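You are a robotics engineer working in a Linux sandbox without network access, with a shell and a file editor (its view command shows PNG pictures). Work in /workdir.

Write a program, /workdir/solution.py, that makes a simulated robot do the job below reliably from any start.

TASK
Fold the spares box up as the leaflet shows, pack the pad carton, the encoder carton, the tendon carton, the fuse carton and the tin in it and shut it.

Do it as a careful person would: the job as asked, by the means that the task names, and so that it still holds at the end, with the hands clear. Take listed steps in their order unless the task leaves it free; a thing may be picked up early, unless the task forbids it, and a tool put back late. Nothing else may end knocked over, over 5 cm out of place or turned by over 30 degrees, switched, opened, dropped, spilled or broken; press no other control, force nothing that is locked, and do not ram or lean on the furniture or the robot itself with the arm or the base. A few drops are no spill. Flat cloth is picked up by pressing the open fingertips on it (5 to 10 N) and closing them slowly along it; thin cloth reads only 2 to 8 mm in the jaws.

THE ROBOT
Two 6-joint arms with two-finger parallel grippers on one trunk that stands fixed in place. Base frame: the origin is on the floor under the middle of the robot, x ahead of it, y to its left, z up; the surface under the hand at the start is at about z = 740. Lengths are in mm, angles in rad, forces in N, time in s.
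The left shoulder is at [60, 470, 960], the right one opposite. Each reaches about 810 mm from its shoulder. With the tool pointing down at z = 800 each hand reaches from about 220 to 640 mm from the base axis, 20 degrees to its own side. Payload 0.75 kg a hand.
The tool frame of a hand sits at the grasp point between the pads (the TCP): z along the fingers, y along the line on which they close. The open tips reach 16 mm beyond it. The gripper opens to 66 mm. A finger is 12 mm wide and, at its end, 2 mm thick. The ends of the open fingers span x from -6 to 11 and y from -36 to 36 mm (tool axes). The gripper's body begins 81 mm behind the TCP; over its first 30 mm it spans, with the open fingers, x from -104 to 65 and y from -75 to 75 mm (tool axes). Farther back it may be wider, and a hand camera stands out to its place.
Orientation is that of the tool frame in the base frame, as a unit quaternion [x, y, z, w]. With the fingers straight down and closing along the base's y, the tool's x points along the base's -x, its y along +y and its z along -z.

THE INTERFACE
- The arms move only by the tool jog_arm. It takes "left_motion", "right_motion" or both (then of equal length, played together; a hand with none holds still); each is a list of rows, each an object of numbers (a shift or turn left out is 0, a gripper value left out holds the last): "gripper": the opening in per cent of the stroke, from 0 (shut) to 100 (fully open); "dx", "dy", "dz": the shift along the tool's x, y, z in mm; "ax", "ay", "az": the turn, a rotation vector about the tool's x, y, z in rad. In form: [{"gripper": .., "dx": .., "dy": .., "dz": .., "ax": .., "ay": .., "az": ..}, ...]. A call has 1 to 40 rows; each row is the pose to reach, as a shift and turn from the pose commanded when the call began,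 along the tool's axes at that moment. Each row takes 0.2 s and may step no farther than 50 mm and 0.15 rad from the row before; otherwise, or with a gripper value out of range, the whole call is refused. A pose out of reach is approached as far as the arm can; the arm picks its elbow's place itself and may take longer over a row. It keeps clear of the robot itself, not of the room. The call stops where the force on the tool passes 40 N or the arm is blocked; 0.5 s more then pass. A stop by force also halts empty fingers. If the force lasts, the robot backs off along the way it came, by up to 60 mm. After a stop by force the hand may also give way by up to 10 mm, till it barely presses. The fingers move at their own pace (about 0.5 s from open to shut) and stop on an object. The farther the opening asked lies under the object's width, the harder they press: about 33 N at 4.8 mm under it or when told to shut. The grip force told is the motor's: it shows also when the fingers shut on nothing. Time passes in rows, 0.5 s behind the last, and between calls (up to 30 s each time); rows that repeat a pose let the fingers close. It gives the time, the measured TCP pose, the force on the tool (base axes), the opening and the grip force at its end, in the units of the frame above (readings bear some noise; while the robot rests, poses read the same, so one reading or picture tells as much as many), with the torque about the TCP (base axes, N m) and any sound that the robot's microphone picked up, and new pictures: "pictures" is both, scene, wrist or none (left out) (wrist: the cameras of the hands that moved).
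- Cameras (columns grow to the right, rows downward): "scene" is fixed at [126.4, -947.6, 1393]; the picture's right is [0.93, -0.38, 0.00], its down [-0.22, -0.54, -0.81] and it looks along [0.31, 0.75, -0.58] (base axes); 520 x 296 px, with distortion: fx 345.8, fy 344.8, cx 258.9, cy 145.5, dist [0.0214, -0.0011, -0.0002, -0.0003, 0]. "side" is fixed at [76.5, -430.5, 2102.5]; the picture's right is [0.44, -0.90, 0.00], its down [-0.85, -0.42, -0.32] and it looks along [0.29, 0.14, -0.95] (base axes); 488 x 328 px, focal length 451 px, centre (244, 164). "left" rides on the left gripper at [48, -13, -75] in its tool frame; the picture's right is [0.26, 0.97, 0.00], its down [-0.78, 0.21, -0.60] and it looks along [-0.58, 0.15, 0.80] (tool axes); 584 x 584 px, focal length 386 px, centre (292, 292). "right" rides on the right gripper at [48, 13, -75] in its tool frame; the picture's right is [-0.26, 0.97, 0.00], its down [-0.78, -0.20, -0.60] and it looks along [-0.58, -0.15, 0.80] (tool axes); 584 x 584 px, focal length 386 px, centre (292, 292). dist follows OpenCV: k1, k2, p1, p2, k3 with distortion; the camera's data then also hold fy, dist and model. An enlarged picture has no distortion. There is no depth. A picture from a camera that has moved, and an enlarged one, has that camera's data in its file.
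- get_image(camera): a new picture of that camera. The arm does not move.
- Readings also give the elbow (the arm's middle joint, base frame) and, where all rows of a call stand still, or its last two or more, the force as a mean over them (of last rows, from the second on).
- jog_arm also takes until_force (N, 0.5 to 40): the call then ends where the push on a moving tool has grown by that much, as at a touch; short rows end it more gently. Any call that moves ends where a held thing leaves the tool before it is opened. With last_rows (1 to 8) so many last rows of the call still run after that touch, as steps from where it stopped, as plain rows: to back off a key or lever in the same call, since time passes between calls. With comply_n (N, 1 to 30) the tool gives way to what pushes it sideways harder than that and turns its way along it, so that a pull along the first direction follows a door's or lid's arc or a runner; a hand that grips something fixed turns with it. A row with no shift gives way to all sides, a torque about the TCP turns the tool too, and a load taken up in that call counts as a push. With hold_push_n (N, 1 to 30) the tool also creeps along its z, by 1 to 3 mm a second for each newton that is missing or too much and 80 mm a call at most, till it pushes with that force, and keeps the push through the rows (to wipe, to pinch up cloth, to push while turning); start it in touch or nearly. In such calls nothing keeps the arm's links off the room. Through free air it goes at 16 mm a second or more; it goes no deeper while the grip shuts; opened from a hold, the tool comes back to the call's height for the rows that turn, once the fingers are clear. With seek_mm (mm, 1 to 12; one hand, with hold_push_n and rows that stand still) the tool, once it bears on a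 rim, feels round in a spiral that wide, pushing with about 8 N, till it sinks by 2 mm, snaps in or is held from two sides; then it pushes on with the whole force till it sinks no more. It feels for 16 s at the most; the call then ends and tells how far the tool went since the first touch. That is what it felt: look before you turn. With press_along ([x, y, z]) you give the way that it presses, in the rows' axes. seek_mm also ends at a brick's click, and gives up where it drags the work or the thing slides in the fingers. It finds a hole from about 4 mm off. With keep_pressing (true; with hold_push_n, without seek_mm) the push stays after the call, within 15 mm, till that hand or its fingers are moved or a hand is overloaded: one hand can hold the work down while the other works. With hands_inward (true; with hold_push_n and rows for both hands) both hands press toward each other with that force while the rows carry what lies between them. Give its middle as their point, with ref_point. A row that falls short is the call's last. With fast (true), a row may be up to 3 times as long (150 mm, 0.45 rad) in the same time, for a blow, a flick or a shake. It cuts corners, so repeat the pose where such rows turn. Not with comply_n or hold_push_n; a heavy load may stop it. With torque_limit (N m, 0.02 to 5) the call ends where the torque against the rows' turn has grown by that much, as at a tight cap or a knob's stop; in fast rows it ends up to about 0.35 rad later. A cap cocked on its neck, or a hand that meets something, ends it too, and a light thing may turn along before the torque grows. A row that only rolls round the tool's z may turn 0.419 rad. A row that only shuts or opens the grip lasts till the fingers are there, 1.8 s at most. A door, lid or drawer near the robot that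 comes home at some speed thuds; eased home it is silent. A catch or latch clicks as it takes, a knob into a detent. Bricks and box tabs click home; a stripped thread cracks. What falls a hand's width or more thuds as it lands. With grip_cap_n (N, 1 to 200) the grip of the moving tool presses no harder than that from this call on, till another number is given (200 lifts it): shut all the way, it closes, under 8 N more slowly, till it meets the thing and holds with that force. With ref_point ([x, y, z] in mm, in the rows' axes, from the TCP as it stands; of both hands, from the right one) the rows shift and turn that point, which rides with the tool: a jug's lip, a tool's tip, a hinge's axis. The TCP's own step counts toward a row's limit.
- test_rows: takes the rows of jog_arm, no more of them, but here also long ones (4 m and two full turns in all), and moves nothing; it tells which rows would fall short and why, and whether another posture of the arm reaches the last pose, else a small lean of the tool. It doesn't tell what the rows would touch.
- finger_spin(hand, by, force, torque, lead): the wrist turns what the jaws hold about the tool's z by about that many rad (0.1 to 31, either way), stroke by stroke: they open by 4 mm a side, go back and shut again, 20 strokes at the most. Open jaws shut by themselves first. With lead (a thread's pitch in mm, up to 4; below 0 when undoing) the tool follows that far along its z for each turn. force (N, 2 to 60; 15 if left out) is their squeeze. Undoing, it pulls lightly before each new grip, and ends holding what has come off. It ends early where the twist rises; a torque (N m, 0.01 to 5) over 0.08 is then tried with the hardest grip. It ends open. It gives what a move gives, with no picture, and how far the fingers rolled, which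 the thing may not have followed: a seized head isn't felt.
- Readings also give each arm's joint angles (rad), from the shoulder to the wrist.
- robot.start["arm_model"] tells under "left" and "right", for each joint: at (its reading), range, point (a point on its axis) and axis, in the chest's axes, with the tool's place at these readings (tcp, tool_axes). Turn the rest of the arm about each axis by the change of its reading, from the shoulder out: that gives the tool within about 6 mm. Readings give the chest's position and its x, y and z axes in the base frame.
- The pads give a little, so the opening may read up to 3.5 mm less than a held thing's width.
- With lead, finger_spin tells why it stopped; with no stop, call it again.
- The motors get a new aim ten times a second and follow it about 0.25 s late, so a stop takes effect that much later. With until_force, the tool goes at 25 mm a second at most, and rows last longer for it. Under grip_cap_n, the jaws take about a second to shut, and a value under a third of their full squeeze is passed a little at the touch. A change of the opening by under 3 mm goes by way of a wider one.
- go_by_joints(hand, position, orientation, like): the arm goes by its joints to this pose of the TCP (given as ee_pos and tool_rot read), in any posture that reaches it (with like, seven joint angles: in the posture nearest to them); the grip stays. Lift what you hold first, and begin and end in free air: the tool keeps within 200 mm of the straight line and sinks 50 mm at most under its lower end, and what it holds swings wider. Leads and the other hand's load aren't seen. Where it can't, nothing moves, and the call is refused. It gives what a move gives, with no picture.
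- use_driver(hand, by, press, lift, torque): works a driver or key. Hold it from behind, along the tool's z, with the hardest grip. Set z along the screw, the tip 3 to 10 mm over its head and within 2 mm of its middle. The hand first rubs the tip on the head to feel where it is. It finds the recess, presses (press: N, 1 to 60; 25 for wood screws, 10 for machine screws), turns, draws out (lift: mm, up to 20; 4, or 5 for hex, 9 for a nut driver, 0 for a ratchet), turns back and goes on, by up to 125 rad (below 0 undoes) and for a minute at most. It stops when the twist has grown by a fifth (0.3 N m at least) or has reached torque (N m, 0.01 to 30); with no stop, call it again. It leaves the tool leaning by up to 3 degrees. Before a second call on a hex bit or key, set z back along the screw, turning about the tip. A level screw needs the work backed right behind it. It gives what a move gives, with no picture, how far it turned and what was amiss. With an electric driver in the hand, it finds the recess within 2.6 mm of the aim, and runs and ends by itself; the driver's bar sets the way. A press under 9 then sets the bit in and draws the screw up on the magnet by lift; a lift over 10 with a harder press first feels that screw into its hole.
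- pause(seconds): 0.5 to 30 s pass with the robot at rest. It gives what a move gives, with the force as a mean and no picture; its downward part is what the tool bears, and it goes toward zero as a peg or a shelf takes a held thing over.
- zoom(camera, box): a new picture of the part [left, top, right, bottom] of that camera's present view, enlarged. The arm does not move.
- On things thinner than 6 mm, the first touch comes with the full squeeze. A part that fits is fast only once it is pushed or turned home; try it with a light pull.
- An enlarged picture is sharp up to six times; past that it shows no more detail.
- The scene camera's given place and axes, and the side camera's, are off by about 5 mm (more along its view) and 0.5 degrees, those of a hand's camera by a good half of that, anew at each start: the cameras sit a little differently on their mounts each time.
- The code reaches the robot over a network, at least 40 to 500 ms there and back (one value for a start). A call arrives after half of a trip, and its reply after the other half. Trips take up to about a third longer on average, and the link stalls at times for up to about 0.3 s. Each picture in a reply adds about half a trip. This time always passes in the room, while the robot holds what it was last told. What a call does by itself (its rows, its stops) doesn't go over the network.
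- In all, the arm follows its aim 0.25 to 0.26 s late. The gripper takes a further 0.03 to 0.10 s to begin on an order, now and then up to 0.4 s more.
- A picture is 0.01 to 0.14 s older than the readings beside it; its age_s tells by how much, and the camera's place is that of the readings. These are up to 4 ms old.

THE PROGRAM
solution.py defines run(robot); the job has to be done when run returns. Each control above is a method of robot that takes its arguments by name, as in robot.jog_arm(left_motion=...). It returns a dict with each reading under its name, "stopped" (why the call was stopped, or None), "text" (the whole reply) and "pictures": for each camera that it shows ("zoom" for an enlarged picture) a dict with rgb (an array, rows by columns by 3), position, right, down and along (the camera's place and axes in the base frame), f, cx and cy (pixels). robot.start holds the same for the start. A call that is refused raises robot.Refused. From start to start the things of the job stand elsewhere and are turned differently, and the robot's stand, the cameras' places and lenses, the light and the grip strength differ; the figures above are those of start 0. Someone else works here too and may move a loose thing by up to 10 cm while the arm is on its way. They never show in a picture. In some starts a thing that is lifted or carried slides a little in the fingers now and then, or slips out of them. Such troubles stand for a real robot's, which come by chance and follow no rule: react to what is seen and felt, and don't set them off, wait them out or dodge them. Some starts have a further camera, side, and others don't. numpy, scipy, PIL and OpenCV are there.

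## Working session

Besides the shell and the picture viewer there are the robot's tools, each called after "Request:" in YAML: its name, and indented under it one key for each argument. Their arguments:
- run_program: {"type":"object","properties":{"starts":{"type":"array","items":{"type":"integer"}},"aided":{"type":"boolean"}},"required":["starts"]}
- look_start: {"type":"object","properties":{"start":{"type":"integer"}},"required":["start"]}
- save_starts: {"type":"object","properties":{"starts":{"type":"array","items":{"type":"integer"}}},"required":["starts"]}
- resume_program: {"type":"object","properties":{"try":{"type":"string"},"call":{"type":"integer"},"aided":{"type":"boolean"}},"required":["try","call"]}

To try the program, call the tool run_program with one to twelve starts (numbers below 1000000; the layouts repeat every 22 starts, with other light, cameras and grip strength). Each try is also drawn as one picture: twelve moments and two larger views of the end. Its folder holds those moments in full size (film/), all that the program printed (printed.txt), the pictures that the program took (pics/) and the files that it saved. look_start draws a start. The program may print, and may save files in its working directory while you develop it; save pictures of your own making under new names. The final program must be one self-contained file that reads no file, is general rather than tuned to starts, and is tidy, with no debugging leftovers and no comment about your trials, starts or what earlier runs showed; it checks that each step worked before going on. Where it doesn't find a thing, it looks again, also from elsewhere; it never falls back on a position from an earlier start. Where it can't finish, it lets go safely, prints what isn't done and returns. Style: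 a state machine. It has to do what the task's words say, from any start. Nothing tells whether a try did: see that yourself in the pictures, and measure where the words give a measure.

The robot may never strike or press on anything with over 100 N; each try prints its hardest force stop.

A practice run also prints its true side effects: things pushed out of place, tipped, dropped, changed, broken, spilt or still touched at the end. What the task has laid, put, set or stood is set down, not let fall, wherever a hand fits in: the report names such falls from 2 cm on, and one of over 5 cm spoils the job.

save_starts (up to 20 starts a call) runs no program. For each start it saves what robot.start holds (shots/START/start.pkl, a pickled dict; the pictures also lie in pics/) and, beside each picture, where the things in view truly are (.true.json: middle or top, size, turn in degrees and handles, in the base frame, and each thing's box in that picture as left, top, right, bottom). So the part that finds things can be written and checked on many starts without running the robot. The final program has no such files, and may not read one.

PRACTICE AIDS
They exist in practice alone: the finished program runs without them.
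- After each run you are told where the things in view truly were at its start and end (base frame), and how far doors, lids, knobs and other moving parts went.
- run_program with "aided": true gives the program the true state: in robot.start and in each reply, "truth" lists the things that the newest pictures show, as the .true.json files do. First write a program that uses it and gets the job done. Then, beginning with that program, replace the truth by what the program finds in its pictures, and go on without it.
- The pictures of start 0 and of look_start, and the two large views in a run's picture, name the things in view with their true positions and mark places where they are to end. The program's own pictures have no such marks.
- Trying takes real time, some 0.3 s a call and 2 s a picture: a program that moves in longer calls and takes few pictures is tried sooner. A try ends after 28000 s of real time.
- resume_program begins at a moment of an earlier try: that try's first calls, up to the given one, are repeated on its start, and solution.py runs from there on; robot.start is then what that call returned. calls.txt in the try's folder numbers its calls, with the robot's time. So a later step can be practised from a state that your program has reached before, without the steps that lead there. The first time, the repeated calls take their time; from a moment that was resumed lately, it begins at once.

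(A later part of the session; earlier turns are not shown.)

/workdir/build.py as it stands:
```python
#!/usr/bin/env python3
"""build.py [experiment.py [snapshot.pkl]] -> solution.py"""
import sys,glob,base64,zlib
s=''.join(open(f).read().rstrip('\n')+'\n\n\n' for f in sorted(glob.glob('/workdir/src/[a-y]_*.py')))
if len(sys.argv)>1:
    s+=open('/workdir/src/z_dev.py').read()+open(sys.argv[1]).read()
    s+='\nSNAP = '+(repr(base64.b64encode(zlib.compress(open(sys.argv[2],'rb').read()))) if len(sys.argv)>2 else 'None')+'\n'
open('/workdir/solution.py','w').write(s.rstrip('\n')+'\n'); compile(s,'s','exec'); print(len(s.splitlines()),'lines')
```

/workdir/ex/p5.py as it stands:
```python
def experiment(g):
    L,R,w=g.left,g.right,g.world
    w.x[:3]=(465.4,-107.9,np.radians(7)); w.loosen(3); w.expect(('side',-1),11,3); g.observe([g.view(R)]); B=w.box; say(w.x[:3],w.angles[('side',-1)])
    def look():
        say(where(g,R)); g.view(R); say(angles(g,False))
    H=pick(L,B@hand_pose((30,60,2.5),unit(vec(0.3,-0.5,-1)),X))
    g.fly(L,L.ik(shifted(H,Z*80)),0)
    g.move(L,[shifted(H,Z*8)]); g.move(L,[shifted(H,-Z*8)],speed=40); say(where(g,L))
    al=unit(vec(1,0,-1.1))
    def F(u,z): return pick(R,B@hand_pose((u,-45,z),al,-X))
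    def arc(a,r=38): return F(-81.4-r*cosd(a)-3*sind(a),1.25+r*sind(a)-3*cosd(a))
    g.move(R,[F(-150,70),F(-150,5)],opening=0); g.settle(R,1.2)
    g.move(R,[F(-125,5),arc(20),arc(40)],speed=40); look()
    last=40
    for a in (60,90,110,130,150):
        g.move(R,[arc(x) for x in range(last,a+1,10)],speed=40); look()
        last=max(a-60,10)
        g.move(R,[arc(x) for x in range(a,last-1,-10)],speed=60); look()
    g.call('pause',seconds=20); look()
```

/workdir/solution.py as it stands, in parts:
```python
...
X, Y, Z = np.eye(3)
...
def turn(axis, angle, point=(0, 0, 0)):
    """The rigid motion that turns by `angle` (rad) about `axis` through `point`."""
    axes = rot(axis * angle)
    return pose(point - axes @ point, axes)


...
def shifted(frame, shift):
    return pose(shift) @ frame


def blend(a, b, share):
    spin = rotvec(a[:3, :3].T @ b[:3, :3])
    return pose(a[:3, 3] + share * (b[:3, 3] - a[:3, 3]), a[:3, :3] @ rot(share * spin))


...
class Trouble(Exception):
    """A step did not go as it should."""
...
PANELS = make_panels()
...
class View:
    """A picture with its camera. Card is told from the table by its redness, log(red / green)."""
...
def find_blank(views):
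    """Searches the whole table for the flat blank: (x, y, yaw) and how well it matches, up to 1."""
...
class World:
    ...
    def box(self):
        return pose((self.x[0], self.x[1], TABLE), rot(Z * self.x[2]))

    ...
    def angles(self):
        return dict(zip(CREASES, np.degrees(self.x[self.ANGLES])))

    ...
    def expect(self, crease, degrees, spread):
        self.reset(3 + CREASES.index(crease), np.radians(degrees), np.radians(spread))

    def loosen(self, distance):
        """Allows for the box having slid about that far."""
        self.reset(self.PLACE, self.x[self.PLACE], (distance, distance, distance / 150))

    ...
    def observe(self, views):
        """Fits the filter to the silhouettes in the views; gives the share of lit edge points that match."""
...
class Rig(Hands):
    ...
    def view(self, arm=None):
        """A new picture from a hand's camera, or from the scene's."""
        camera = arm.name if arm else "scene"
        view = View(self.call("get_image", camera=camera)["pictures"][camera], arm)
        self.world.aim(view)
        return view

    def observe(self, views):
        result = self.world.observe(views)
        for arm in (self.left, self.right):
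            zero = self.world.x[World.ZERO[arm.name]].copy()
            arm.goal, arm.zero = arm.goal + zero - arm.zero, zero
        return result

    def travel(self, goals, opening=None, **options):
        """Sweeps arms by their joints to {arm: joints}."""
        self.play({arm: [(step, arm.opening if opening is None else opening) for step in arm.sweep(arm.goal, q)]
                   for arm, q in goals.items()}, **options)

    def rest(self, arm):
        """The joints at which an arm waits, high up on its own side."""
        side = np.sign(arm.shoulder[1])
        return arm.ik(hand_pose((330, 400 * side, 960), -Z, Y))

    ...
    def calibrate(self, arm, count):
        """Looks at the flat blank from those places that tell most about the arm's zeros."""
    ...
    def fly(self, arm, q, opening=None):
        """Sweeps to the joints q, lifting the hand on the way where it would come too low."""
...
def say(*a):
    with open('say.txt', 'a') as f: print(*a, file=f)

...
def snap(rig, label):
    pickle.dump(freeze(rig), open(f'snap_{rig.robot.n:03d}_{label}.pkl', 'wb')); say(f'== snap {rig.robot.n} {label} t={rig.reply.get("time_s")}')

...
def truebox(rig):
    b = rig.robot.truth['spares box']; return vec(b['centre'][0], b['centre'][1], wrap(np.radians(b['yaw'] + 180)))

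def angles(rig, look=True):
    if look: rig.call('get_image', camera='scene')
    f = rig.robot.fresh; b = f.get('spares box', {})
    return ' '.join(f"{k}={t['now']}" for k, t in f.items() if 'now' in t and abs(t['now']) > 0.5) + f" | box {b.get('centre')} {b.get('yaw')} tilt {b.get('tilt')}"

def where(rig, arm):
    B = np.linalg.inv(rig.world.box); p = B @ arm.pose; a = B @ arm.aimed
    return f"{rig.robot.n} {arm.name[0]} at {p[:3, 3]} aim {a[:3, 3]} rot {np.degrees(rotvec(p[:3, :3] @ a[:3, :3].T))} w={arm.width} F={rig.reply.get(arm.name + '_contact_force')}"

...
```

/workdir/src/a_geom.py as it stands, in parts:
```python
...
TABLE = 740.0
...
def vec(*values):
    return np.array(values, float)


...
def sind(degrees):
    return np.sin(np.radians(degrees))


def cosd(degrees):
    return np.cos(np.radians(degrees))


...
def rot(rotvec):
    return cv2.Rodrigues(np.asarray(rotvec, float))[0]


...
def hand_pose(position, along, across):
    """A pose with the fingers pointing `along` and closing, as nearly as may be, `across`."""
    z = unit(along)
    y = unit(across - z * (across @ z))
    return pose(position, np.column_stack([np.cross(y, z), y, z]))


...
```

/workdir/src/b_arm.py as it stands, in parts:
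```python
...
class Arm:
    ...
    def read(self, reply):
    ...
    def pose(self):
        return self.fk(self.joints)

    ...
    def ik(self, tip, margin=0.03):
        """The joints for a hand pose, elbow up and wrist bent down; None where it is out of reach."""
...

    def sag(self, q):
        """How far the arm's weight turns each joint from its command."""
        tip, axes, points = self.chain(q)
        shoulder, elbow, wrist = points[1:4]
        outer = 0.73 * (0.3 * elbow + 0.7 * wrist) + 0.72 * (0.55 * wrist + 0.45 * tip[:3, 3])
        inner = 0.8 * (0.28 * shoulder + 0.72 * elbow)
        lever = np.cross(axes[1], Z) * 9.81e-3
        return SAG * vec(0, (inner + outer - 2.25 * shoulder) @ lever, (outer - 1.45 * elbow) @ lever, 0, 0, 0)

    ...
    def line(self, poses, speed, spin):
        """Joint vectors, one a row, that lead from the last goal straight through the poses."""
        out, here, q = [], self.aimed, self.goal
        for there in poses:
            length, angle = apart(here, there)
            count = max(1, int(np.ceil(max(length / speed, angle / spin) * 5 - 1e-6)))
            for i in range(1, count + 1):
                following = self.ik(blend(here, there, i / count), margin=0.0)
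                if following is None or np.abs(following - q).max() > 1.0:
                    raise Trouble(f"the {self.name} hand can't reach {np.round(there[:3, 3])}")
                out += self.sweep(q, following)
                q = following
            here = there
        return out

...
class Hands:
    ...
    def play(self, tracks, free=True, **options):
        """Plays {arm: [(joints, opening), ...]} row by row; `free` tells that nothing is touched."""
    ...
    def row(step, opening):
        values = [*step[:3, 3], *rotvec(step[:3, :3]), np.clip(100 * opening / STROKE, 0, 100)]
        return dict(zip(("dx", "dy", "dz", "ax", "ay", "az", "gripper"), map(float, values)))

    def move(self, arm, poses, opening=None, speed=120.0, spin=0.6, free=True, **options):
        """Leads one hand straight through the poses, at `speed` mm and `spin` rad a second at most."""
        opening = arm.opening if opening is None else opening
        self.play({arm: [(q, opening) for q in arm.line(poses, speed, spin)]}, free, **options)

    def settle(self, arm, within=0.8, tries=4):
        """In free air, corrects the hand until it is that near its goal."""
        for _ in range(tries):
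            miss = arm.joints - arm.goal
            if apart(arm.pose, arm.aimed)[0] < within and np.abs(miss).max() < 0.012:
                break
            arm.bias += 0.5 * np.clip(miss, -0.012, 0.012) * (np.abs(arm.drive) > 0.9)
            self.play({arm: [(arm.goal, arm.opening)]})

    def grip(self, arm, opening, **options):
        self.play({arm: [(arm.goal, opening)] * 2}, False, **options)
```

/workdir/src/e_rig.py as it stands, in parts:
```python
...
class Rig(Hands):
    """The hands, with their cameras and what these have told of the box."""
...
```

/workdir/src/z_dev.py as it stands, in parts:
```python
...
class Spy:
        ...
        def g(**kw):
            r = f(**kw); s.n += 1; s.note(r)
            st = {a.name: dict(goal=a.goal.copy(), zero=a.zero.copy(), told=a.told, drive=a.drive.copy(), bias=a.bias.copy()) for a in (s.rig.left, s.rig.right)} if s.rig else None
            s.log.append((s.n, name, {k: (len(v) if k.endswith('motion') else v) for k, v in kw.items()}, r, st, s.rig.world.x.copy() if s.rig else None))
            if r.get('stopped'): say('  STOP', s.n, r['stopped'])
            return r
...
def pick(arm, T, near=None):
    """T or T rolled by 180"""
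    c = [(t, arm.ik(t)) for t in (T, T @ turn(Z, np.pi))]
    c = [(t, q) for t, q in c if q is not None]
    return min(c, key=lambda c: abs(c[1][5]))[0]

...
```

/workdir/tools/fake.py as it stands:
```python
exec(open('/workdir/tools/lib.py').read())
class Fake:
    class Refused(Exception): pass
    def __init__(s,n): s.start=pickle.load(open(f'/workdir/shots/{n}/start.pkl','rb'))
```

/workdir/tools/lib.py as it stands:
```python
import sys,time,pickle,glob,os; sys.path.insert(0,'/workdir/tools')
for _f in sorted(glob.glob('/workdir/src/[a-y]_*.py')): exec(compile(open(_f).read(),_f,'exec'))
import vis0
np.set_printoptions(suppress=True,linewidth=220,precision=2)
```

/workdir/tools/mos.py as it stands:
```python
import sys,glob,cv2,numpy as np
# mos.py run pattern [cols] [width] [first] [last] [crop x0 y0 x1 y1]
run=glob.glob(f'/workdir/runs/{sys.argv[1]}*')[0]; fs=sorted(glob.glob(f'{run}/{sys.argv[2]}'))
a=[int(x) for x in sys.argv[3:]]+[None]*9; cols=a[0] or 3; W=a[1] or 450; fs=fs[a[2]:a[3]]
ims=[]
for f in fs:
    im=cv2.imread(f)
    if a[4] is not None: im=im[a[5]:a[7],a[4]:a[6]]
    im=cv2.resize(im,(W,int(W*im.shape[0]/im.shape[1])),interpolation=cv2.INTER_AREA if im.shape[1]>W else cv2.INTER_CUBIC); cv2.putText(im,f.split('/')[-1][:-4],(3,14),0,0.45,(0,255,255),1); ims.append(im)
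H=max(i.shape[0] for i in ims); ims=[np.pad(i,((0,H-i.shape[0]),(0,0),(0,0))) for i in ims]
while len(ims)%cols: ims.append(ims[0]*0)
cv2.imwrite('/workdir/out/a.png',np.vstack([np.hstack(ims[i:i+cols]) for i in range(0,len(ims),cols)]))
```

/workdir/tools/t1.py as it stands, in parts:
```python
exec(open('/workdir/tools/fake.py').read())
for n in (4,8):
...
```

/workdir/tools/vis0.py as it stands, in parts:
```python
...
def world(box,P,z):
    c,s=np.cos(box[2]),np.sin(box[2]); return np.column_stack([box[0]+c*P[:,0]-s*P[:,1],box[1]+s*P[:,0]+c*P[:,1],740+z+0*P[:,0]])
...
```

Request:
resume_program:
  try: "015_start19"
  call: 71
  aided: true

```text
start 19: the program ran to its end; ended at 136 s after 2 calls; force stops 0; side effects: none; picture: runs/016_start19/film.png
truly, at the start (base frame, mm): spares box middle [444.0, -112.0, 741.0], turned -169.0 degrees; pad carton middle [274.0, 191.0, 749.0], turned -86.0 degrees; spares box inside top [444.0, -114.0, 743.0], turned -169.0 degrees; encoder carton middle [431.0, 142.0, 750.0], turned -111.0 degrees; tendon carton middle [523.0, 132.0, 749.0], turned -149.0 degrees; fuse carton middle [433.0, 221.0, 749.0], turned 100.0 degrees; tin middle [617.0, 96.0, 749.0], turned 91.0 degrees; spares box right side middle [339.0, -132.0, 741.0], turned to -0.0 degrees (shut 90.0, open 0.0); spares box right front ear middle [318.0, -21.0, 741.0], turned to -0.0 degrees (shut 90.0, open 0.0); spares box inner wall middle [413.0, 55.0, 741.0], turned to -0.0 degrees (shut 90.0, open 0.0); spares box front wall middle [423.0, -2.0, 741.0], turned to -0.0 degrees (shut 90.0, open 0.0); spares box wall top middle [418.0, 27.0, 741.0], turned to -0.0 degrees (shut 90.0, open 0.0); spares box right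 back ear middle [360.0, -242.0, 741.0], turned to 0.0 degrees (shut 90.0, open 0.0); spares box back wall middle [465.0, -223.0, 741.0], turned to -0.0 degrees (shut 90.0, open 0.0); spares box left front ear middle [528.0, 18.0, 741.0], turned to -0.0 degrees (shut 90.0, open 0.0); spares box left side middle [549.0, -92.0, 741.0], turned to -0.0 degrees (shut 90.0, open 0.0)
truly, at the end (base frame, mm): spares box middle [466.0, -107.0, 742.0], turned -173.0 degrees; pad carton middle [274.0, 191.0, 749.0], turned -86.0 degrees; spares box inside top [466.0, -109.0, 743.0], turned -173.0 degrees; encoder carton middle [431.0, 142.0, 750.0], turned -111.0 degrees; tendon carton middle [523.0, 132.0, 749.0], turned -149.0 degrees; fuse carton middle [433.0, 221.0, 749.0], turned 100.0 degrees; tin middle [617.0, 96.0, 749.0], turned 91.0 degrees; spares box right side middle [360.0, -120.0, 747.0], turned to 11.4 degrees (shut 90.0, open 0.0); spares box right back ear middle [373.0, -231.0, 747.0], turned to 0.1 degrees (shut 90.0, open 0.0); spares box front wall middle [453.0, 4.0, 742.0], turned to 0.4 degrees (shut 90.0, open 0.0); spares box left front ear middle [559.0, 17.0, 742.0], turned to 0.0 degrees (shut 90.0, open 0.0); spares box wall top middle [449.0, 33.0, 742.0], turned to -0.0 degrees (shut 90.0, open 0.0); spares box inner wall middle [446.0, 61.0, 742.0], turned to -0.0 degrees (shut 90.0, open 0.0); spares box right front ear middle [347.0, -8.0, 747.0], turned to 0.0 degrees (shut 90.0, open 0.0); spares box left side middle [572.0, -95.0, 742.0], turned to 0.0 degrees (shut 90.0, open 0.0); spares box back wall middle [479.0, -219.0, 742.0], turned to -0.0 degrees (shut 90.0, open 0.0)
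truly, parts that move: spares box right side turns from 90 (shut) to 0 (open) degrees: -0 at the start, -0 to 26.2 on the way, 11.4 at the end; spares box right front ear turns from 90 (shut) to 0 (open) degrees: -0 at the start, -0 to 0.1 on the way, 0 at the end; spares box inner wall turns from 90 (shut) to 0 (open) degrees: -0 at the start, -0 to -0 on the way, -0 at the end; spares box front wall turns from 90 (shut) to 0 (open) degrees: -0 at the start, -0 to 0.6 on the way, 0.4 at the end; spares box wall top turns from 90 (shut) to 0 (open) degrees: -0 at the start, -0 to -0 on the way, -0 at the end; spares box right back ear turns from 90 (shut) to 0 (open) degrees: 0 at the start, 0 to 0.1 on the way, 0.1 at the end; spares box back wall turns from 90 (shut) to 0 (open) degrees: -0 at the start, -0 to 0.2 on the way, -0 at the end; spares box left front ear turns from 90 (shut) to 0 (open) degrees: -0 at the start, -0 to -0 on the way, 0 at the end
cent call last):
  File "solution.py", line 768, in run
    try: experiment(rig)
         ~~~~~~~~~~^^^^^
  File "solution.py", line 799, in experiment
    g.fly(L,L.ik(shifted(H,Z*80)),0)
    ~~~~~^^^^^^^^^^^^^^^^^^^^^^^^^^^
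  File "solution.py", line 705, in fly
    self.play({arm: [(step, arm.opening if opening is None else opening) for step in path]})
    ~~~~~~~~~^^^^^^^^^^^^^^^^^^^^^^^^^^^^^^^^^^^^^^^^^^^^^^^^^^^^^^^^^^^^^^^^^^^^^^^^^^^^^^^
  File "solution.py", line 275, in play
    raise Trouble(reply["stopped"] or "a pose was out of reach")
<run_path>.Trouble: a pose was out of reach
```

```bash
cd /workdir && cat runs/016*/say.txt; python3 tools/mos.py 016 'pics/*.png' 7 220 1
```

```text
[ 465.1 -107.3    0.1] 10.717429105244273
Traceback (most recent call last):
  File "solution.py", line 768, in run
    try: experiment(rig)
         ~~~~~~~~~~^^^^^
  File "solution.py", line 799, in experiment
    g.fly(L,L.ik(shifted(H,Z*80)),0)
    ~~~~~^^^^^^^^^^^^^^^^^^^^^^^^^^^
  File "solution.py", line 705, in fly
    self.play({arm: [(step, arm.opening if opening is None else opening) for step in path]})
    ~~~~~~~~~^^^^^^^^^^^^^^^^^^^^^^^^^^^^^^^^^^^^^^^^^^^^^^^^^^^^^^^^^^^^^^^^^^^^^^^^^^^^^^^
  File "solution.py", line 275, in play
    raise Trouble(reply["stopped"] or "a pose was out of reach")
<run_path>.Trouble: a pose was out of reach

== snap 73 end t=135.6
```

View /workdir/out/a.png

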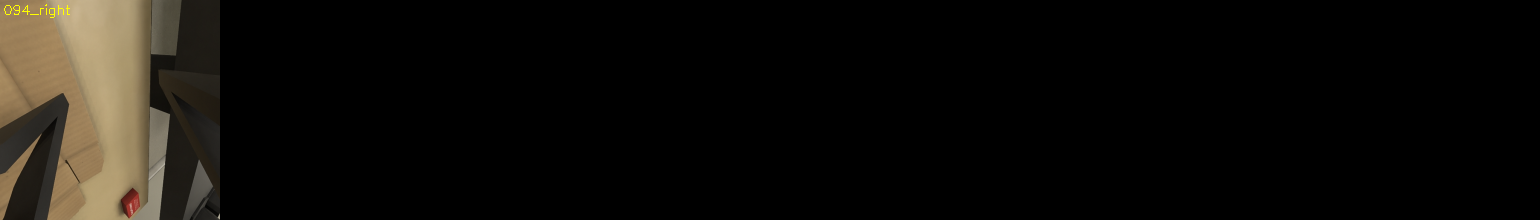

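```bash
cd /workdir && python3 - <<'E'
import pickle
log=pickle.load(open('runs/016_start19/log.pkl','rb'))
print(log[-1][3]['text'][:1500]); print(log[-1][4]['left'])
st=pickle.load(open('shots/19/start.pkl','rb')); print(st['arm_model']['left']['range'])
E
python3 tools/mos.py 016 'film/*.png' 1 700 -1
```

```text
time_s: 135.6
left_ee_pos: [503.8, -7.2, 857.8]
left_tool_rot: [0.573, 0.78, -0.055, 0.245]
left_contact_force: [-11.8, 16.4, 5.0]
left_ft_torque: [-0.43, 0.2, -0.4]
left_grip_width: 0.0
left_grasp_force: 22.8
left_joint angles: [0.815, 0.855, 0.0, 0.984, 0.03, 0.796, -0.468]
left_elbow: [242.8, 276.9, 1110.7]
left hand out of reach, approached as far as the arm can: row 15 (row 15: the arm would meet the other arm; short by 33.0 mm and 0.087 rad)
right_ee_pos: [354.3, -140.4, 828.8]
right_tool_rot: [0.712, -0.615, -0.214, 0.263]
right_contact_force: [6.8, 2.7, -5.6]
right_ft_torque: [0.04, 0.22, -0.32]
right_grip_width: 65.6
right_grasp_force: 0.1
right_joint angles: [0.698, 0.899, 0.0, 1.075, 0.332, 1.778, -1.054]
right_elbow: [268.4, -296.0, 1100.7]
left joints allow a turn about the tool's z of: [0.0, -3.491]
chest position: [0.0, 0.1, 959.9]
chest axes: [[1.0, 0.0, 0.0], [0.0, 1.0, 0.0], [0.0, 0.0, 1.0]]
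{'goal': array([ 0.87229566,  0.92174821,  0.93017952,  0.03170825,  0.76243073,
       -0.53870082]), 'zero': array([ 0.00020403, -0.003443  ,  0.00597516,  0.00360414, -0.0011362 ,
       -0.03946323]), 'told': array([[-1.26010291e-01,  9.38449018e-01,  3.21612886e-01,
         4.86278112e+02],
       [ 8.70087094e-01,  2.60278825e-01, -4.18573030e-01,
        -4.71027804e+01],
       [-4.76518473e-01,  2.27086712e-01, -8.49330189e-01,
         8.48829966e+02],
       [ 0.00000000e+00,  0.00000000e+00,  0.00000000e+00,
         1.00000000e+00]]), 'drive': array([ 1.,  1., -1.,  1., -1., -1.]), 'bias': array([0., 0., 0., 0., 0., 0.])}
[[-3.05433, 3.05433], [-1.81514, 1.22173], [0.0, 0.0], [0.03491, 3.10669], [-3.05433, 3.05433], [-1.8326, 2.19911], [-3.05433, 3.05433]]
```

View /workdir/out/a.png

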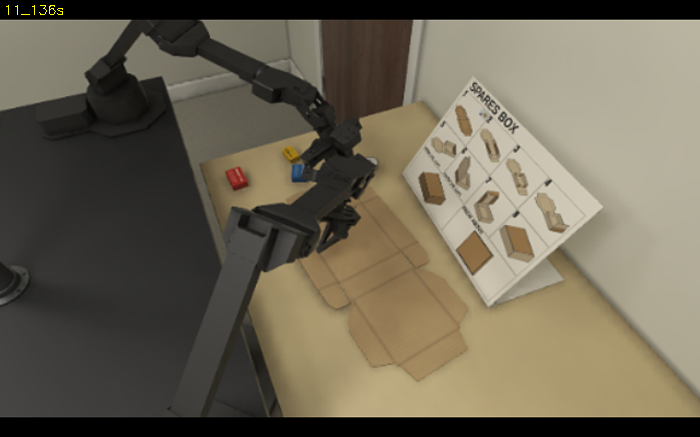

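```bash
cd /workdir && python3 - <<'E'
s=open('ex/p5.py').read()
a=s.index("    H=pick(L"); b=s.index("    al=unit"); c=s.index("    g.move(R,[F(-125,5)")
open('ex/p5.py','w').write(s[:a]+s[b:c]+s[a:b]+s[c:])
E
./build.py ex/p5.py runs/015_start19/snap_071_end.pkl
```

```text
813 lines
```

Request:
resume_program:
  try: "015_start19"
  call: 71
  aided: true

```text
start 19: the program ran to its end; ended at 195 s after 30 calls; force stops 0; side effects: spares box is still touched; picture: runs/017_start19/film.png
truly, at the start (base frame, mm): spares box middle [444.0, -112.0, 741.0], turned -169.0 degrees; pad carton middle [274.0, 191.0, 749.0], turned -86.0 degrees; spares box inside top [444.0, -114.0, 743.0], turned -169.0 degrees; encoder carton middle [431.0, 142.0, 750.0], turned -111.0 degrees; tendon carton middle [523.0, 132.0, 749.0], turned -149.0 degrees; fuse carton middle [433.0, 221.0, 749.0], turned 100.0 degrees; tin middle [617.0, 96.0, 749.0], turned 91.0 degrees; spares box right side middle [339.0, -132.0, 741.0], turned to -0.0 degrees (shut 90.0, open 0.0); spares box right front ear middle [318.0, -21.0, 741.0], turned to -0.0 degrees (shut 90.0, open 0.0); spares box inner wall middle [413.0, 55.0, 741.0], turned to -0.0 degrees (shut 90.0, open 0.0); spares box front wall middle [423.0, -2.0, 741.0], turned to -0.0 degrees (shut 90.0, open 0.0); spares box wall top middle [418.0, 27.0, 741.0], turned to -0.0 degrees (shut 90.0, open 0.0); spares box right back ear middle [360.0, -242.0, 741.0], turned to 0.0 degrees (shut 90.0, open 0.0); spares box back wall middle [465.0, -223.0, 741.0], turned to -0.0 degrees (shut 90.0, open 0.0); spares box left front ear middle [528.0, 18.0, 741.0], turned to -0.0 degrees (shut 90.0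, open 0.0); spares box left side middle [549.0, -92.0, 741.0], turned to -0.0 degrees (shut 90.0, open 0.0)
truly, at the end (base frame, mm): spares box middle [484.0, -108.0, 741.0], turned -170.0 degrees; pad carton middle [274.0, 191.0, 749.0], turned -86.0 degrees; spares box inside top [484.0, -110.0, 743.0], turned -170.0 degrees; encoder carton middle [431.0, 142.0, 750.0], turned -111.0 degrees; tendon carton middle [523.0, 132.0, 749.0], turned -149.0 degrees; fuse carton middle [433.0, 221.0, 749.0], turned 100.0 degrees; tin middle [617.0, 96.0, 749.0], turned 91.0 degrees; spares box right side middle [379.0, -126.0, 748.0], turned to 13.5 degrees (shut 90.0, open 0.0); spares box front wall middle [465.0, 2.0, 742.0], turned to 0.9 degrees (shut 90.0, open 0.0); spares box wall top middle [461.0, 31.0, 742.0], turned to -0.0 degrees (shut 90.0, open 0.0); spares box right back ear middle [398.0, -236.0, 748.0], turned to 0.1 degrees (shut 90.0, open 0.0); spares box left front ear middle [571.0, 20.0, 743.0], turned to 1.2 degrees (shut 90.0, open 0.0); spares box left side middle [590.0, -91.0, 742.0], turned to 1.2 degrees (shut 90.0, open 0.0); spares box inner wall middle [456.0, 59.0, 743.0], turned to -0.0 degrees (shut 90.0, open 0.0); spares box right front ear middle [361.0, -15.0, 747.0], turned to 0.0 degrees (shut 90.0, open 0.0); spares box back wall middle [503.0, -219.0, 742.0], turned to 0.0 degrees (shut 90.0, open 0.0)
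truly, parts that move: spares box right side turns from 90 (shut) to 0 (open) degrees: -0 at the start, -0 to 32.4 on the way, 13.5 at the end; spares box right front ear turns from 90 (shut) to 0 (open) degrees: -0 at the start, -0 to -0 on the way, 0 at the end; spares box inner wall turns from 90 (shut) to 0 (open) degrees: -0 at the start, -0 to -0 on the way, -0 at the end; spares box front wall turns from 90 (shut) to 0 (open) degrees: -0 at the start, -0 to 1.2 on the way, 0.9 at the end; spares box wall top turns from 90 (shut) to 0 (open) degrees: -0 at the start, -0 to -0 on the way, -0 at the end; spares box right back ear turns from 90 (shut) to 0 (open) degrees: 0 at the start, 0 to 0.1 on the way, 0.1 at the end; spares box back wall turns from 90 (shut) to 0 (open) degrees: -0 at the start, -1.5 to 0.1 on the way, 0 at the end; spares box left front ear turns from 90 (shut) to 0 (open) degrees: -0 at the start, -0 to 1.2 on the way, 1.2 at the end
```

```bash
cd /workdir && cat runs/017*/say.txt; python3 tools/mos.py 017 'pics/*.png' 7 220 1
```

```text
[ 465.  -107.3    0.1] 10.729725101158024
77 l at [33.  56.   4.1] aim [30.  60.  -5.5] rot [-1.  -0.8  0. ] w=0.0 F=[-10.7, 12.4, 11.6]
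78 r at [-114.9  -44.4   18.4] aim [-112.4  -45.    23.4] rot [-0.1  0.8 -0.3] w=0.0 F=[-2.6, -2.2, -10.9]
right side=27.2 back wall=-0.7 | box [477.0, -110.0, 743.0] -172.0 tilt 1
80 r at [-105.1  -45.3   26.8] aim [-103.   -45.    32.7] rot [-0.2  0.9 -0.3] w=0.0 F=[-4.1, -0.2, -9.6]
right side=32.4 front wall=1.2 left front ear=1.1 left side=1.3 back wall=-1.5 | box [483.0, -108.0, 745.0] -171.0 tilt 2
82 r at [-119.2  -45.1    1.9] aim [-119.3  -45.     4.9] rot [-0.1  0.2 -0. ] w=0.0 F=[0.4, 0.0, 5.0]
right side=13.6 front wall=1.0 left front ear=1.2 left side=1.3 | box [484.0, -108.0, 741.0] -170.0 tilt 0
84 r at [-83.2 -44.2  37.8] aim [-84.4 -45.   39.2] rot [ 0.2  0.3 -0.4] w=0.0 F=[-4.6, -7.2, 4.7]
right side=13.6 front wall=1.0 left front ear=1.2 left side=1.3 | box [484.0, -108.0, 741.0] -170.0 tilt 0
86 r at [-115.   -45.5   14. ] aim [-115.8  -45.    17.7] rot [ 0.1  0.2 -0.1] w=0.0 F=[1.7, 2.4, 3.2]
right side=13.6 front wall=1.0 left front ear=1.2 left side=1.3 | box [484.0, -108.0, 741.0] -170.0 tilt 0
88 r at [-69.3 -44.8  36.2] aim [-71.2 -45.   38. ] rot [ 0.4  0.4 -0.3] w=0.0 F=[-5.5, -6.1, 4.9]
right side=13.6 front wall=1.0 left front ear=1.2 left side=1.3 | box [484.0, -108.0, 741.0] -170.0 tilt 0
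90 r at [-107.3  -44.4   26. ] aim [-108.1  -45.    28.4] rot [-0.2  0.3 -0.1] w=0.0 F=[1.5, -0.3, 2.9]
right side=13.6 front wall=0.9 left front ear=1.2 left side=1.3 | box [484.0, -108.0, 741.0] -170.0 tilt 0
92 r at [-55.9 -44.9  30.1] aim [-59.3 -45.   32.3] rot [ 0.1  0.1 -0.2] w=0.0 F=[-5.5, -7.2, 5.0]
right side=13.6 front wall=0.9 left front ear=1.2 left side=1.3 | box [484.0, -108.0, 741.0] -170.0 tilt 0
94 r at [-95.6 -45.   34.9] aim [-97.2 -45.   35.9] rot [ 0.1  0.  -0.2] w=0.0 F=[5.7, 8.5, -7.9]
right side=13.6 front wall=0.9 left front ear=1.2 left side=1.3 | box [484.0, -108.0, 741.0] -170.0 tilt 0
96 r at [-48.4 -43.5  21.1] aim [-50.  -45.   22.8] rot [-0.   0.6 -0.3] w=0.0 F=[-5.9, -6.7, 5.1]
right side=13.6 front wall=0.9 left front ear=1.2 left side=1.3 | box [484.0, -108.0, 741.0] -170.0 tilt 0
98 r at [-81.4 -44.4  39.4] aim [-84.4 -45.   39.2] rot [ 0.3  0.2 -0.1] w=0.0 F=[6.7, 8.0, -8.4]
right side=13.5 front wall=0.9 left front ear=1.2 left side=1.3 | box [484.0, -108.0, 741.0] -170.0 tilt 0
100 r at [-82.2 -45.4  41.4] aim [-84.4 -45.   39.2] rot [ 0.2  0.1 -0.2] w=0.0 F=[2.4, 3.6, -4.5]
right side=13.5 front wall=0.9 left front ear=1.2 left side=1.2 | box [484.0, -108.0, 741.0] -170.0 tilt 0
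== snap 101 end t=None
```

View /workdir/out/a.png

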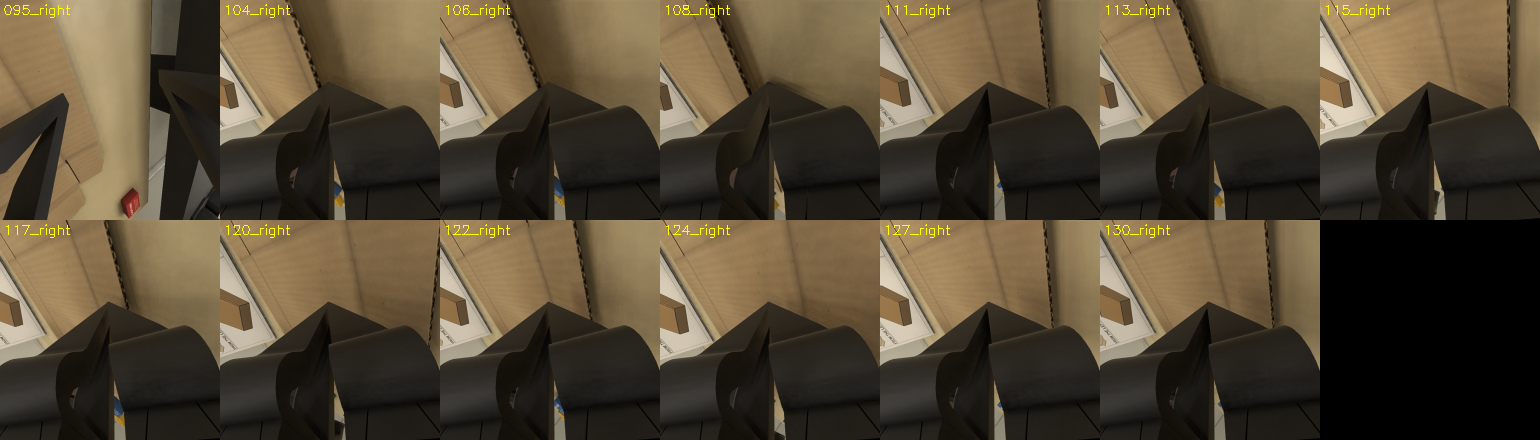

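```bash
cd /workdir && cat > tools/lean.py <<'E'
exec(open('/workdir/tools/fake.py').read())
g=Rig(Fake(4))
def maxlean(a,p,d):
    best=None; lo=None
    for t in range(-0,80,3):
        al=-Z*cosd(t)-d*sind(t)
        ok=any(a.ik(hand_pose(p,al,s*d),0.06) is not None for s in(1,-1))
        if ok:
            best=t
            if lo is None: lo=t
        elif best is not None: break
    return f'{lo}-{best}' if lo else f'{best}'
for a in (g.right,g.left):
  print(a.name,'lean toward +x / -x / +y / -y at z=745')
  for y in (100,0,-100,-200,-300,-400,-500):
    print(f'{y:5d}',' | '.join(f"{'/'.join(maxlean(a,vec(x,y,745),d) for d in (X,-X,Y,-Y)):22s}".replace('None','x   '[:1]).ljust(20) for x in (230,300,370,440,510)))
E
python3 tools/lean.py; python3 - <<'E'
import glob,json
for s in range(22):
    th={}
    for f in glob.glob(f'/workdir/shots/{s}/pics/*.true.json'):
        for t in json.load(open(f))['things']: th[t['name']]=t
    print(s,[(k,v.get('centre')) for k,v in th.items() if not any(w in k for w in('box','carton','tin'))],end='; ')
E
```

```text
right lean toward +x / -x / +y / -y at z=745
  100 0/48/x/3-78          | x/x/x/9-78           | x/x/x/18-78          | x/x/x/39-63          | x/x/x/x             
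    0 45/78/24/78            | 30/78/18/78            | 12/78/9/78             | x/6-75/x/6-78        | x/27-63/x/27-66     
 -100 66/78/48/78            | 54/78/42/78            | 39/78/33/78            | 21/78/21/78            | 3/78/3/78             
 -200 78/78/72/78            | 69/78/66/78            | 54/78/57/78            | 36/78/45/78            | 18/78/27/78           
 -300 78/78/78/78            | 78/78/78/78            | 63/78/75/78            | 48/78/66/78            | 30/78/51/78           
 -400 78/3/78/78             | 78/6/78/78             | 69/12/78/78            | 51/18/78/78            | 33/24/66/78           
 -500 78/0/78/78             | 78/6/78/78             | 69/12/78/78            | 54/15/78/78            | 36/21/78/72           
left lean toward +x / -x / +y / -y at z=745
  100 66/78/78/48            | 54/78/78/42            | 39/78/78/33            | 21/78/78/21            | 3/78/78/3             
    0 45/78/78/24            | 30/78/78/18            | 12/78/78/9             | x/6-75/6-78/x        | x/27-63/27-66/x     
 -100 0/48/3-78/x          | x/x/9-78/x           | x/x/18-78/x          | x/x/39-63/x          | x/x/x/x             
 -200 x/x/33-75/x          | x/x/45-66/x          | x/x/x/x              | x/x/x/x              | x/x/x/x             
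 -300 x/x/x/x              | x/x/x/x              | x/x/x/x              | x/x/x/x              | x/x/x/x             
 -400 x/x/x/x              | x/x/x/x              | x/x/x/x              | x/x/x/x              | x/x/x/x             
 -500 x/x/x/x              | x/x/x/x              | x/x/x/x              | x/x/x/x              | x/x/x/x             
0 []; 1 []; 2 []; 3 []; 4 []; 5 []; 6 []; 7 []; 8 []; 9 []; 10 []; 11 []; 12 []; 13 []; 14 []; 15 []; 16 []; 17 []; 18 []; 19 []; 20 []; 21 []; 
```

```bash
cd /workdir
python3 - <<'E'
p='/workdir/src/b_arm.py'; s=open(p).read()
s=s.replace('''    def settle(''','''    def follow(self, arm, steps, **options):
        """Leads one hand, in touch with its work, through (pose, opening) pairs, one a row."""
        self.play({arm: [(arm.solve(there), opening) for there, opening in steps]}, False, **options)

    def settle(''')
s=s.replace('''    def sag(self''','''    def solve(self, tip):
        q = self.ik(tip, margin=0.0)
        if q is None:
            raise Trouble(f"the {self.name} hand can't reach {np.round(tip[:3, 3])}")
        return q

    def sag(self''')
s=s.replace('''                following = self.ik(blend(here, there, i / count), margin=0.0)
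                if following is None or np.abs(following - q).max() > 1.0:
                    raise Trouble(f"the {self.name} hand can't reach {np.round(there[:3, 3])}")
''','''                following = self.solve(blend(here, there, i / count))
                if np.abs(following - q).max() > 1.0:
                    raise Trouble(f"the {self.name} wrist would have to flip")
''')
s=s.replace('''                raise Trouble(reply["stopped"] or "a pose was out of reach")''','''                raise Trouble(reply["stopped"] or next(l for l in reply["text"].split("\\n") if "out of reach" in l))''')
open(p,'w').write(s)
E
cat > ex/lib1.py <<'E'
def begin(g):
    st=g.robot.start; L,R,w=g.left,g.right,g.world
    vs=[View(st['pictures']['scene']),View(st['pictures']['right'],R),View(st['pictures']['left'],L)]
    w.x[:3],sc=find_blank(vs)
    for v in vs: g.observe([v])
    g.travel({L:g.rest(L)}); g.calibrate(R,7); g.fly(R,g.rest(R)); g.calibrate(L,6); g.fly(L,g.rest(L))
    say((w.x[:3]-truebox(g))*[1,1,57],np.degrees(L.zero),np.degrees(R.zero)); snap(g,'cal')

def look(g,arm,tag=''):
    s=where(g,arm); v=g.view(arm); say(tag,s,'\n     ',angles(g,False)); return v

def crease(g,name,station):
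    """frame on the table under the crease: y = way out, z up"""
    _,point,way,_=PANELS[name]; along=np.cross(way,Z)
    return g.world.box@pose(point*(1,1,0)+np.abs(along)*station,np.column_stack([along,way,Z]))

def hand(C,y,z,lean,roll,finger=0.0):
    """lean>0: body leans inward (-y); finger: the point given is this far inward of the middle"""
    h=hand_pose((0,y,z),vec(0,sind(lean),-cosd(lean)),Y)
    return C@shifted(h,h[:3,1]*finger)@turn(Z,roll)

def pinchlift(g,arm,name,W,station,roll,top=24,pen=7,cap=10,a=None):
    C=crease(g,name,station); op=min(66,W+15 if a is None else W+3+a); a=op-W-3
    H=lambda t,z,o: hand(C,-a,z,t,roll,o/2)
    g.fly(arm,arm.solve(H(0,75,op)),op); g.world.loosen(3); m=g.observe([g.view(arm)]); C=crease(g,name,station)
    g.move(arm,[H(-3,12,op)]); g.settle(arm,1.3,2)
    g.move(arm,[H(-3,2.5-pen,op)],speed=25); say(where(g,arm))
    g.follow(arm,[(H(-2,2.5-pen,op-4),op-6)]*3); say(where(g,arm))
    g.follow(arm,[(H(t,2.5-pen,op-6),0) for t in (-2,-2,-2,-1.5,-1,0,1,2,*range(4,top+1,4),top)],grip_cap_n=cap); look(g,arm,'lifted')
    g.follow(arm,[(H(top,20,arm.width),arm.width+6),(H(top/2,40,op),op),(H(0,60,op),op)],grip_cap_n=200); return look(g,arm,'released')

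def raise_(g,arm,name,W,station,roll,phi,lean=-5):
    C=crease(g,name,station); h=W*sind(phi)-1; edge=W*cosd(phi)
    steps=[]
    for f in np.r_[phi,np.arange(phi+2,50,4),55,65,80,90]:
        w=h/np.tan(np.radians(min(f,89.9)))+2.5; zt=W*sind(f)-h+2; yb=W*cosd(f)
        steps.append((hand(C,yb,zt-1.5,lean*(1-f/90),roll,-w/2),w if f<80 else 0))
    g.move(arm,[hand(C,edge+5,40,lean,roll,-33),hand(C,edge+5,2.5,lean,roll,-33)],opening=66); g.settle(arm,1.5,2); say(where(g,arm))
    g.follow(arm,steps[:1]*2+steps[1:]+steps[-1:]); look(g,arm,'raised')

def overfold(g,arm,name,station,roll,angle,r=15):
    C=crease(g,name,station)
    H=lambda a: hand(C,r*cosd(a),1.25+r*sind(a)-2,a-90,roll)
    g.move(arm,[H(90)],opening=16,speed=60,free=False); g.grip(arm,0); look(g,arm,'deep')
    g.move(arm,[H(a) for a in np.linspace(90,angle,5)],free=False,spin=0.4); look(g,arm,'over')
    g.move(arm,[H(92)],free=False); g.grip(arm,30)
    g.move(arm,[shifted(H(90),Z*70)]); return look(g,arm,'free')
E
cat > ex/p6.py <<'E'
def experiment(g):
    L,R,w=g.left,g.right,g.world
    begin(g)
    n=('side',-1)
    v=pinchlift(g,R,n,51.1,0,0); w.loosen(8); w.expect(n,10,5); g.observe([v]); say(w.x[:3],w.angles[n]); snap(g,'lift')
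    raise_(g,R,n,51.1,0,0,w.angles[n]); snap(g,'raised')
    overfold(g,R,n,0,0,112)
E
cat > b <<'E'
#!/bin/bash
# ./b ex/p.py [run call]
cd /workdir; cat ex/lib1.py $1 > /tmp/ex.py
if [ -n "$2" ]; then ./build.py /tmp/ex.py $(ls runs/$2*/snap_$(printf %03d $3)_*.pkl | head -1); else ./build.py /tmp/ex.py; fi
E
chmod +x b; ./b ex/p6.py; python3 - <<'E'
exec(open('/workdir/tools/fake.py').read()); exec(open('/workdir/ex/lib1.py').read())
g=Rig(Fake(14)); g.world.x[:3]=(352,-164,0.07)
for n in (('side',-1),('side',1),'inner','flap',('wing',1),('wing',-1)):
    for roll in (0,np.pi): print(n,roll,[g.right.ik(hand(crease(g,n,-235 if n[0]=='wing' else 0),20,0,t,roll)) for t in(0,24)])
E
```

```text
858 lines
('side', -1) 0 [array([ 1.01,  0.46,  2.08,  0.  ,  0.61, -0.63]), array([ 0.84,  0.63,  1.82,  0.34,  1.03, -1.03])]
('side', -1) 3.141592653589793 [array([1.  , 0.45, 2.1 , 0.  , 0.59, 2.5 ]), array([0.82, 0.62, 1.85, 0.33, 1.02, 2.1 ])]
('side', 1) 0 [array([0.67, 0.79, 1.39, 0.  , 0.96, 2.17]), array([ 0.78,  0.66,  1.75, -0.61,  0.48,  2.79])]
('side', 1) 3.141592653589793 [array([ 0.68,  0.8 ,  1.37,  0.  ,  0.97, -0.96]), array([ 0.79,  0.67,  1.73, -0.6 ,  0.5 , -0.35])]
inner 0 [array([1.03, 0.95, 1.07, 0.  , 1.12, 0.96]), array([0.92, 0.78, 1.5 , 0.5 , 0.6 , 0.47])]
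inner 3.141592653589793 [array([ 1.04,  0.94,  1.1 ,  0.  ,  1.11, -2.17]), array([ 0.93,  0.76,  1.53,  0.5 ,  0.58, -2.67])]
flap 0 [array([-0.05,  0.37,  2.26,  0.  ,  0.51,  3.02]), array([ 0.23,  0.44,  2.25, -0.72,  0.66, -2.36])]
flap 3.141592653589793 [array([-0.05,  0.39,  2.23,  0.  ,  0.52, -0.12]), array([ 0.23,  0.45,  2.22, -0.7 ,  0.67,  0.76])]
('wing', 1) 0 [array([0.18, 0.57, 1.84, 0.  , 0.73, 1.68]), None]
('wing', 1) 3.141592653589793 [array([ 0.2 ,  0.57,  1.84,  0.  ,  0.73, -1.44]), None]
('wing', -1) 0 [array([ 0.31,  0.23,  2.58,  0.  ,  0.33, -1.33]), array([ 0.24,  0.43,  2.26,  0.09,  0.86, -1.47])]
('wing', -1) 3.141592653589793 [array([0.28, 0.22, 2.59, 0.  , 0.33, 1.78]), array([0.22, 0.43, 2.27, 0.08, 0.86, 1.66])]
```

Request:
run_program:
  starts: [14]
  aided: true

```text
start 14: the program ran to its end; ended at 74 s after 34 calls; force stops 0; side effects: none; picture: runs/018_start14/film.png
truly, at the start (base frame, mm): spares box middle [352.0, -164.0, 741.0], turned -176.0 degrees; pad carton middle [352.0, 107.0, 749.0], turned 105.0 degrees; spares box inside top [352.0, -166.0, 743.0], turned -176.0 degrees; encoder carton middle [333.0, 206.0, 750.0], turned 29.0 degrees; tendon carton middle [562.0, 183.0, 749.0], turned -138.0 degrees; fuse carton middle [433.0, 133.0, 749.0], turned 119.0 degrees; tin middle [636.0, 120.0, 749.0], turned 178.0 degrees; spares box right side middle [245.0, -172.0, 741.0], turned to -0.0 degrees (shut 90.0, open 0.0); spares box front wall middle [343.0, -52.0, 741.0], turned to -0.0 degrees (shut 90.0, open 0.0); spares box right front ear middle [237.0, -60.0, 741.0], turned to -0.0 degrees (shut 90.0, open 0.0); spares box wall top middle [341.0, -23.0, 741.0], turned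 to -0.0 degrees (shut 90.0, open 0.0); spares box back wall middle [361.0, -276.0, 741.0], turned to -0.0 degrees (shut 90.0, open 0.0); spares box left side middle [459.0, -155.0, 741.0], turned to -0.0 degrees (shut 90.0, open 0.0); spares box inner wall middle [339.0, 5.0, 741.0], turned to -0.0 degrees (shut 90.0, open 0.0); spares box right back ear middle [254.0, -284.0, 741.0], turned to 0.0 degrees (shut 90.0, open 0.0); spares box left front ear middle [450.0, -43.0, 741.0], turned to -0.0 degrees (shut 90.0, open 0.0)
truly, at the end (base frame, mm): spares box middle [352.0, -164.0, 741.0], turned -176.0 degrees; pad carton middle [352.0, 107.0, 749.0], turned 105.0 degrees; spares box inside top [352.0, -166.0, 743.0], turned -176.0 degrees; encoder carton middle [333.0, 206.0, 750.0], turned 29.0 degrees; tendon carton middle [562.0, 183.0, 749.0], turned -138.0 degrees; fuse carton middle [433.0, 133.0, 749.0], turned 119.0 degrees; tin middle [636.0, 120.0, 749.0], turned 178.0 degrees; spares box right side middle [245.0, -172.0, 741.0], turned to -0.0 degrees (shut 90.0, open 0.0); spares box right back ear middle [254.0, -284.0, 741.0], turned to 0.0 degrees (shut 90.0, open 0.0); spares box right front ear middle [237.0, -60.0, 741.0], turned to -0.0 degrees (shut 90.0, open 0.0); spares box back wall middle [361.0, -276.0, 741.0], turned to -0.0 degrees (shut 90.0, open 0.0); spares box front wall middle [343.0, -52.0, 741.0], turned to -0.0 degrees (shut 90.0, open 0.0); spares box wall top middle [341.0, -23.0, 741.0], turned to -0.0 degrees (shut 90.0, open 0.0); spares box inner wall middle [339.0, 5.0, 741.0], turned to -0.0 degrees (shut 90.0, open 0.0); spares box left side middle [459.0, -155.0, 741.0], turned to -0.0 degrees (shut 90.0, open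 0.0); spares box right lid wing middle [273.0, -393.0, 741.0], turned to 0.0 degrees (shut 90.0, open 0.0)
truly, parts that move: spares box right side turns from 90 (shut) to 0 (open) degrees: -0 at the start, -0 to -0 on the way, -0 at the end; spares box front wall turns from 90 (shut) to 0 (open) degrees: -0 at the start, -0 to -0 on the way, -0 at the end; spares box right front ear turns from 90 (shut) to 0 (open) degrees: -0 at the start, -0 to -0 on the way, -0 at the end; spares box wall top turns from 90 (shut) to 0 (open) degrees: -0 at the start, -0 to -0 on the way, -0 at the end; spares box back wall turns from 90 (shut) to 0 (open) degrees: -0 at the start, -0 to -0 on the way, -0 at the end; spares box left side turns from 90 (shut) to 0 (open) degrees: -0 at the start, -0 to -0 on the way, -0 at the end; spares box inner wall turns from 90 (shut) to 0 (open) degrees: -0 at the start, -0 to -0 on the way, -0 at the end; spares box right back ear turns from 90 (shut) to 0 (open) degrees: 0 at the start, 0 to 0 on the way, 0 at the end
e(arm,[H(-3,12,op)]); g.settle(arm,1.3,2)
    ~~~~~~^^^^^^^^^^^^^^^^^^^
  File "solution.py", line 291, in move
    self.play({arm: [(q, opening) for q in arm.line(poses, speed, spin)]}, free, **options)
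    ~~~~~~~~~^^^^^^^^^^^^^^^^^^^^^^^^^^^^^^^^^^^^^^^^^^^^^^^^^^^^^^^^^^^^^^^^^^^^^^^^^^^^^^
  File "solution.py", line 281, in play
    raise Trouble(reply["stopped"] or next(l for l in reply["text"].split("\n") if "out of reach" in l))
<run_path>.Trouble: right hand out of reach, approached as far as the arm can: row 3 (row 3: the arm would meet the robot's body; short by 5.0 mm and 0.0 rad)
```

```bash
cd /workdir && cat runs/018*/say.txt; python3 tools/mos.py 018 'pics/*.png' 7 220 -7
```

```text
[4.4 2.2 0.4] [-1.7 -0.   0.6  3.6 -0.6 -1.6] [-0.8 -0.2 -0.2  2.5 -0.6  0. ]
== snap 31 cal t=69.1
Traceback (most recent call last):
  File "solution.py", line 778, in run
    try: experiment(rig)
         ~~~~~~~~~~^^^^^
  File "solution.py", line 854, in experiment
    v=pinchlift(g,R,n,51.1,0,0); w.loosen(8); w.expect(n,10,5); g.observe([v]); say(w.x[:3],w.angles[n]); snap(g,'lift')
  File "solution.py", line 828, in pinchlift
    g.move(arm,[H(-3,12,op)]); g.settle(arm,1.3,2)
    ~~~~~~^^^^^^^^^^^^^^^^^^^
  File "solution.py", line 291, in move
    self.play({arm: [(q, opening) for q in arm.line(poses, speed, spin)]}, free, **options)
    ~~~~~~~~~^^^^^^^^^^^^^^^^^^^^^^^^^^^^^^^^^^^^^^^^^^^^^^^^^^^^^^^^^^^^^^^^^^^^^^^^^^^^^^
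  File "solution.py", line 281, in play
    raise Trouble(reply["stopped"] or next(l for l in reply["text"].split("\n") if "out of reach" in l))
<run_path>.Trouble: right hand out of reach, approached as far as the arm can: row 3 (row 3: the arm would meet the robot's body; short by 5.0 mm and 0.0 rad)

== snap 34 end t=74.4
```

View /workdir/out/a.png

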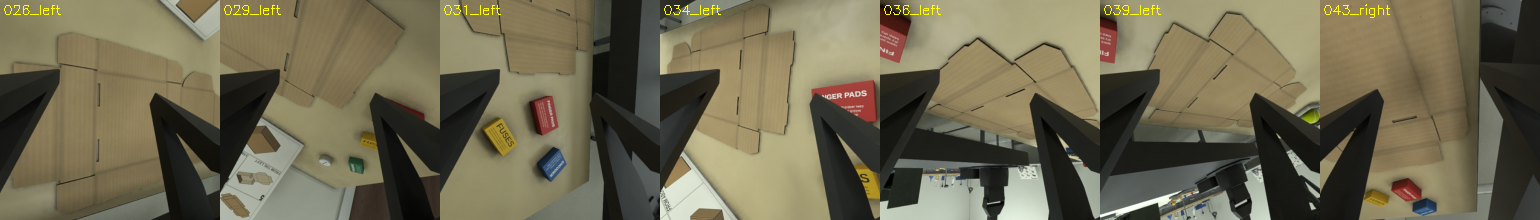

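```bash
cd /workdir && cat >> ex/lib1.py <<'E'

def drag(g,arm,target):
    w=g.world; G=pose((target[0],target[1],TABLE),rot(Z*target[2])); loc=hand_pose((0,0,2.5),-Z,-X)
    H=w.box@loc; T=G@loc
    g.fly(arm,arm.solve(shifted(H,Z*70)),66); g.move(arm,[shifted(H,Z*8)]); g.move(arm,[shifted(H,-Z*4)],speed=25)
    grip=np.linalg.inv(w.box)@arm.pose; T=G@grip; down=Z*(H[2,3]-4-T[2,3]); off=np.zeros(3)
    for k in range(3):
        g.move(arm,[shifted(T,down+off)],speed=60,free=False); miss=(T-arm.pose)[:3,3]*(1,1,0); say('drag',miss,where(g,arm))
        if np.linalg.norm(miss)<4: break
        off+=miss
    now=arm.pose; b=now@np.linalg.inv(grip); w.x[:3]=b[0,3],b[1,3],np.arctan2(b[1,0],b[0,0]); w.loosen(5)
    g.move(arm,[shifted(now,-Z*2),shifted(now,Z*70)],speed=80,free=False); g.observe([look(g,arm,'dragged')]); say(w.x[:3])
E
sed -i 's/    begin(g)/    drag(g,R,(400,-135,0)); snap(g,"dragged")/' ex/p6.py; ./b ex/p6.py 018 31
```

```text
870 lines
```

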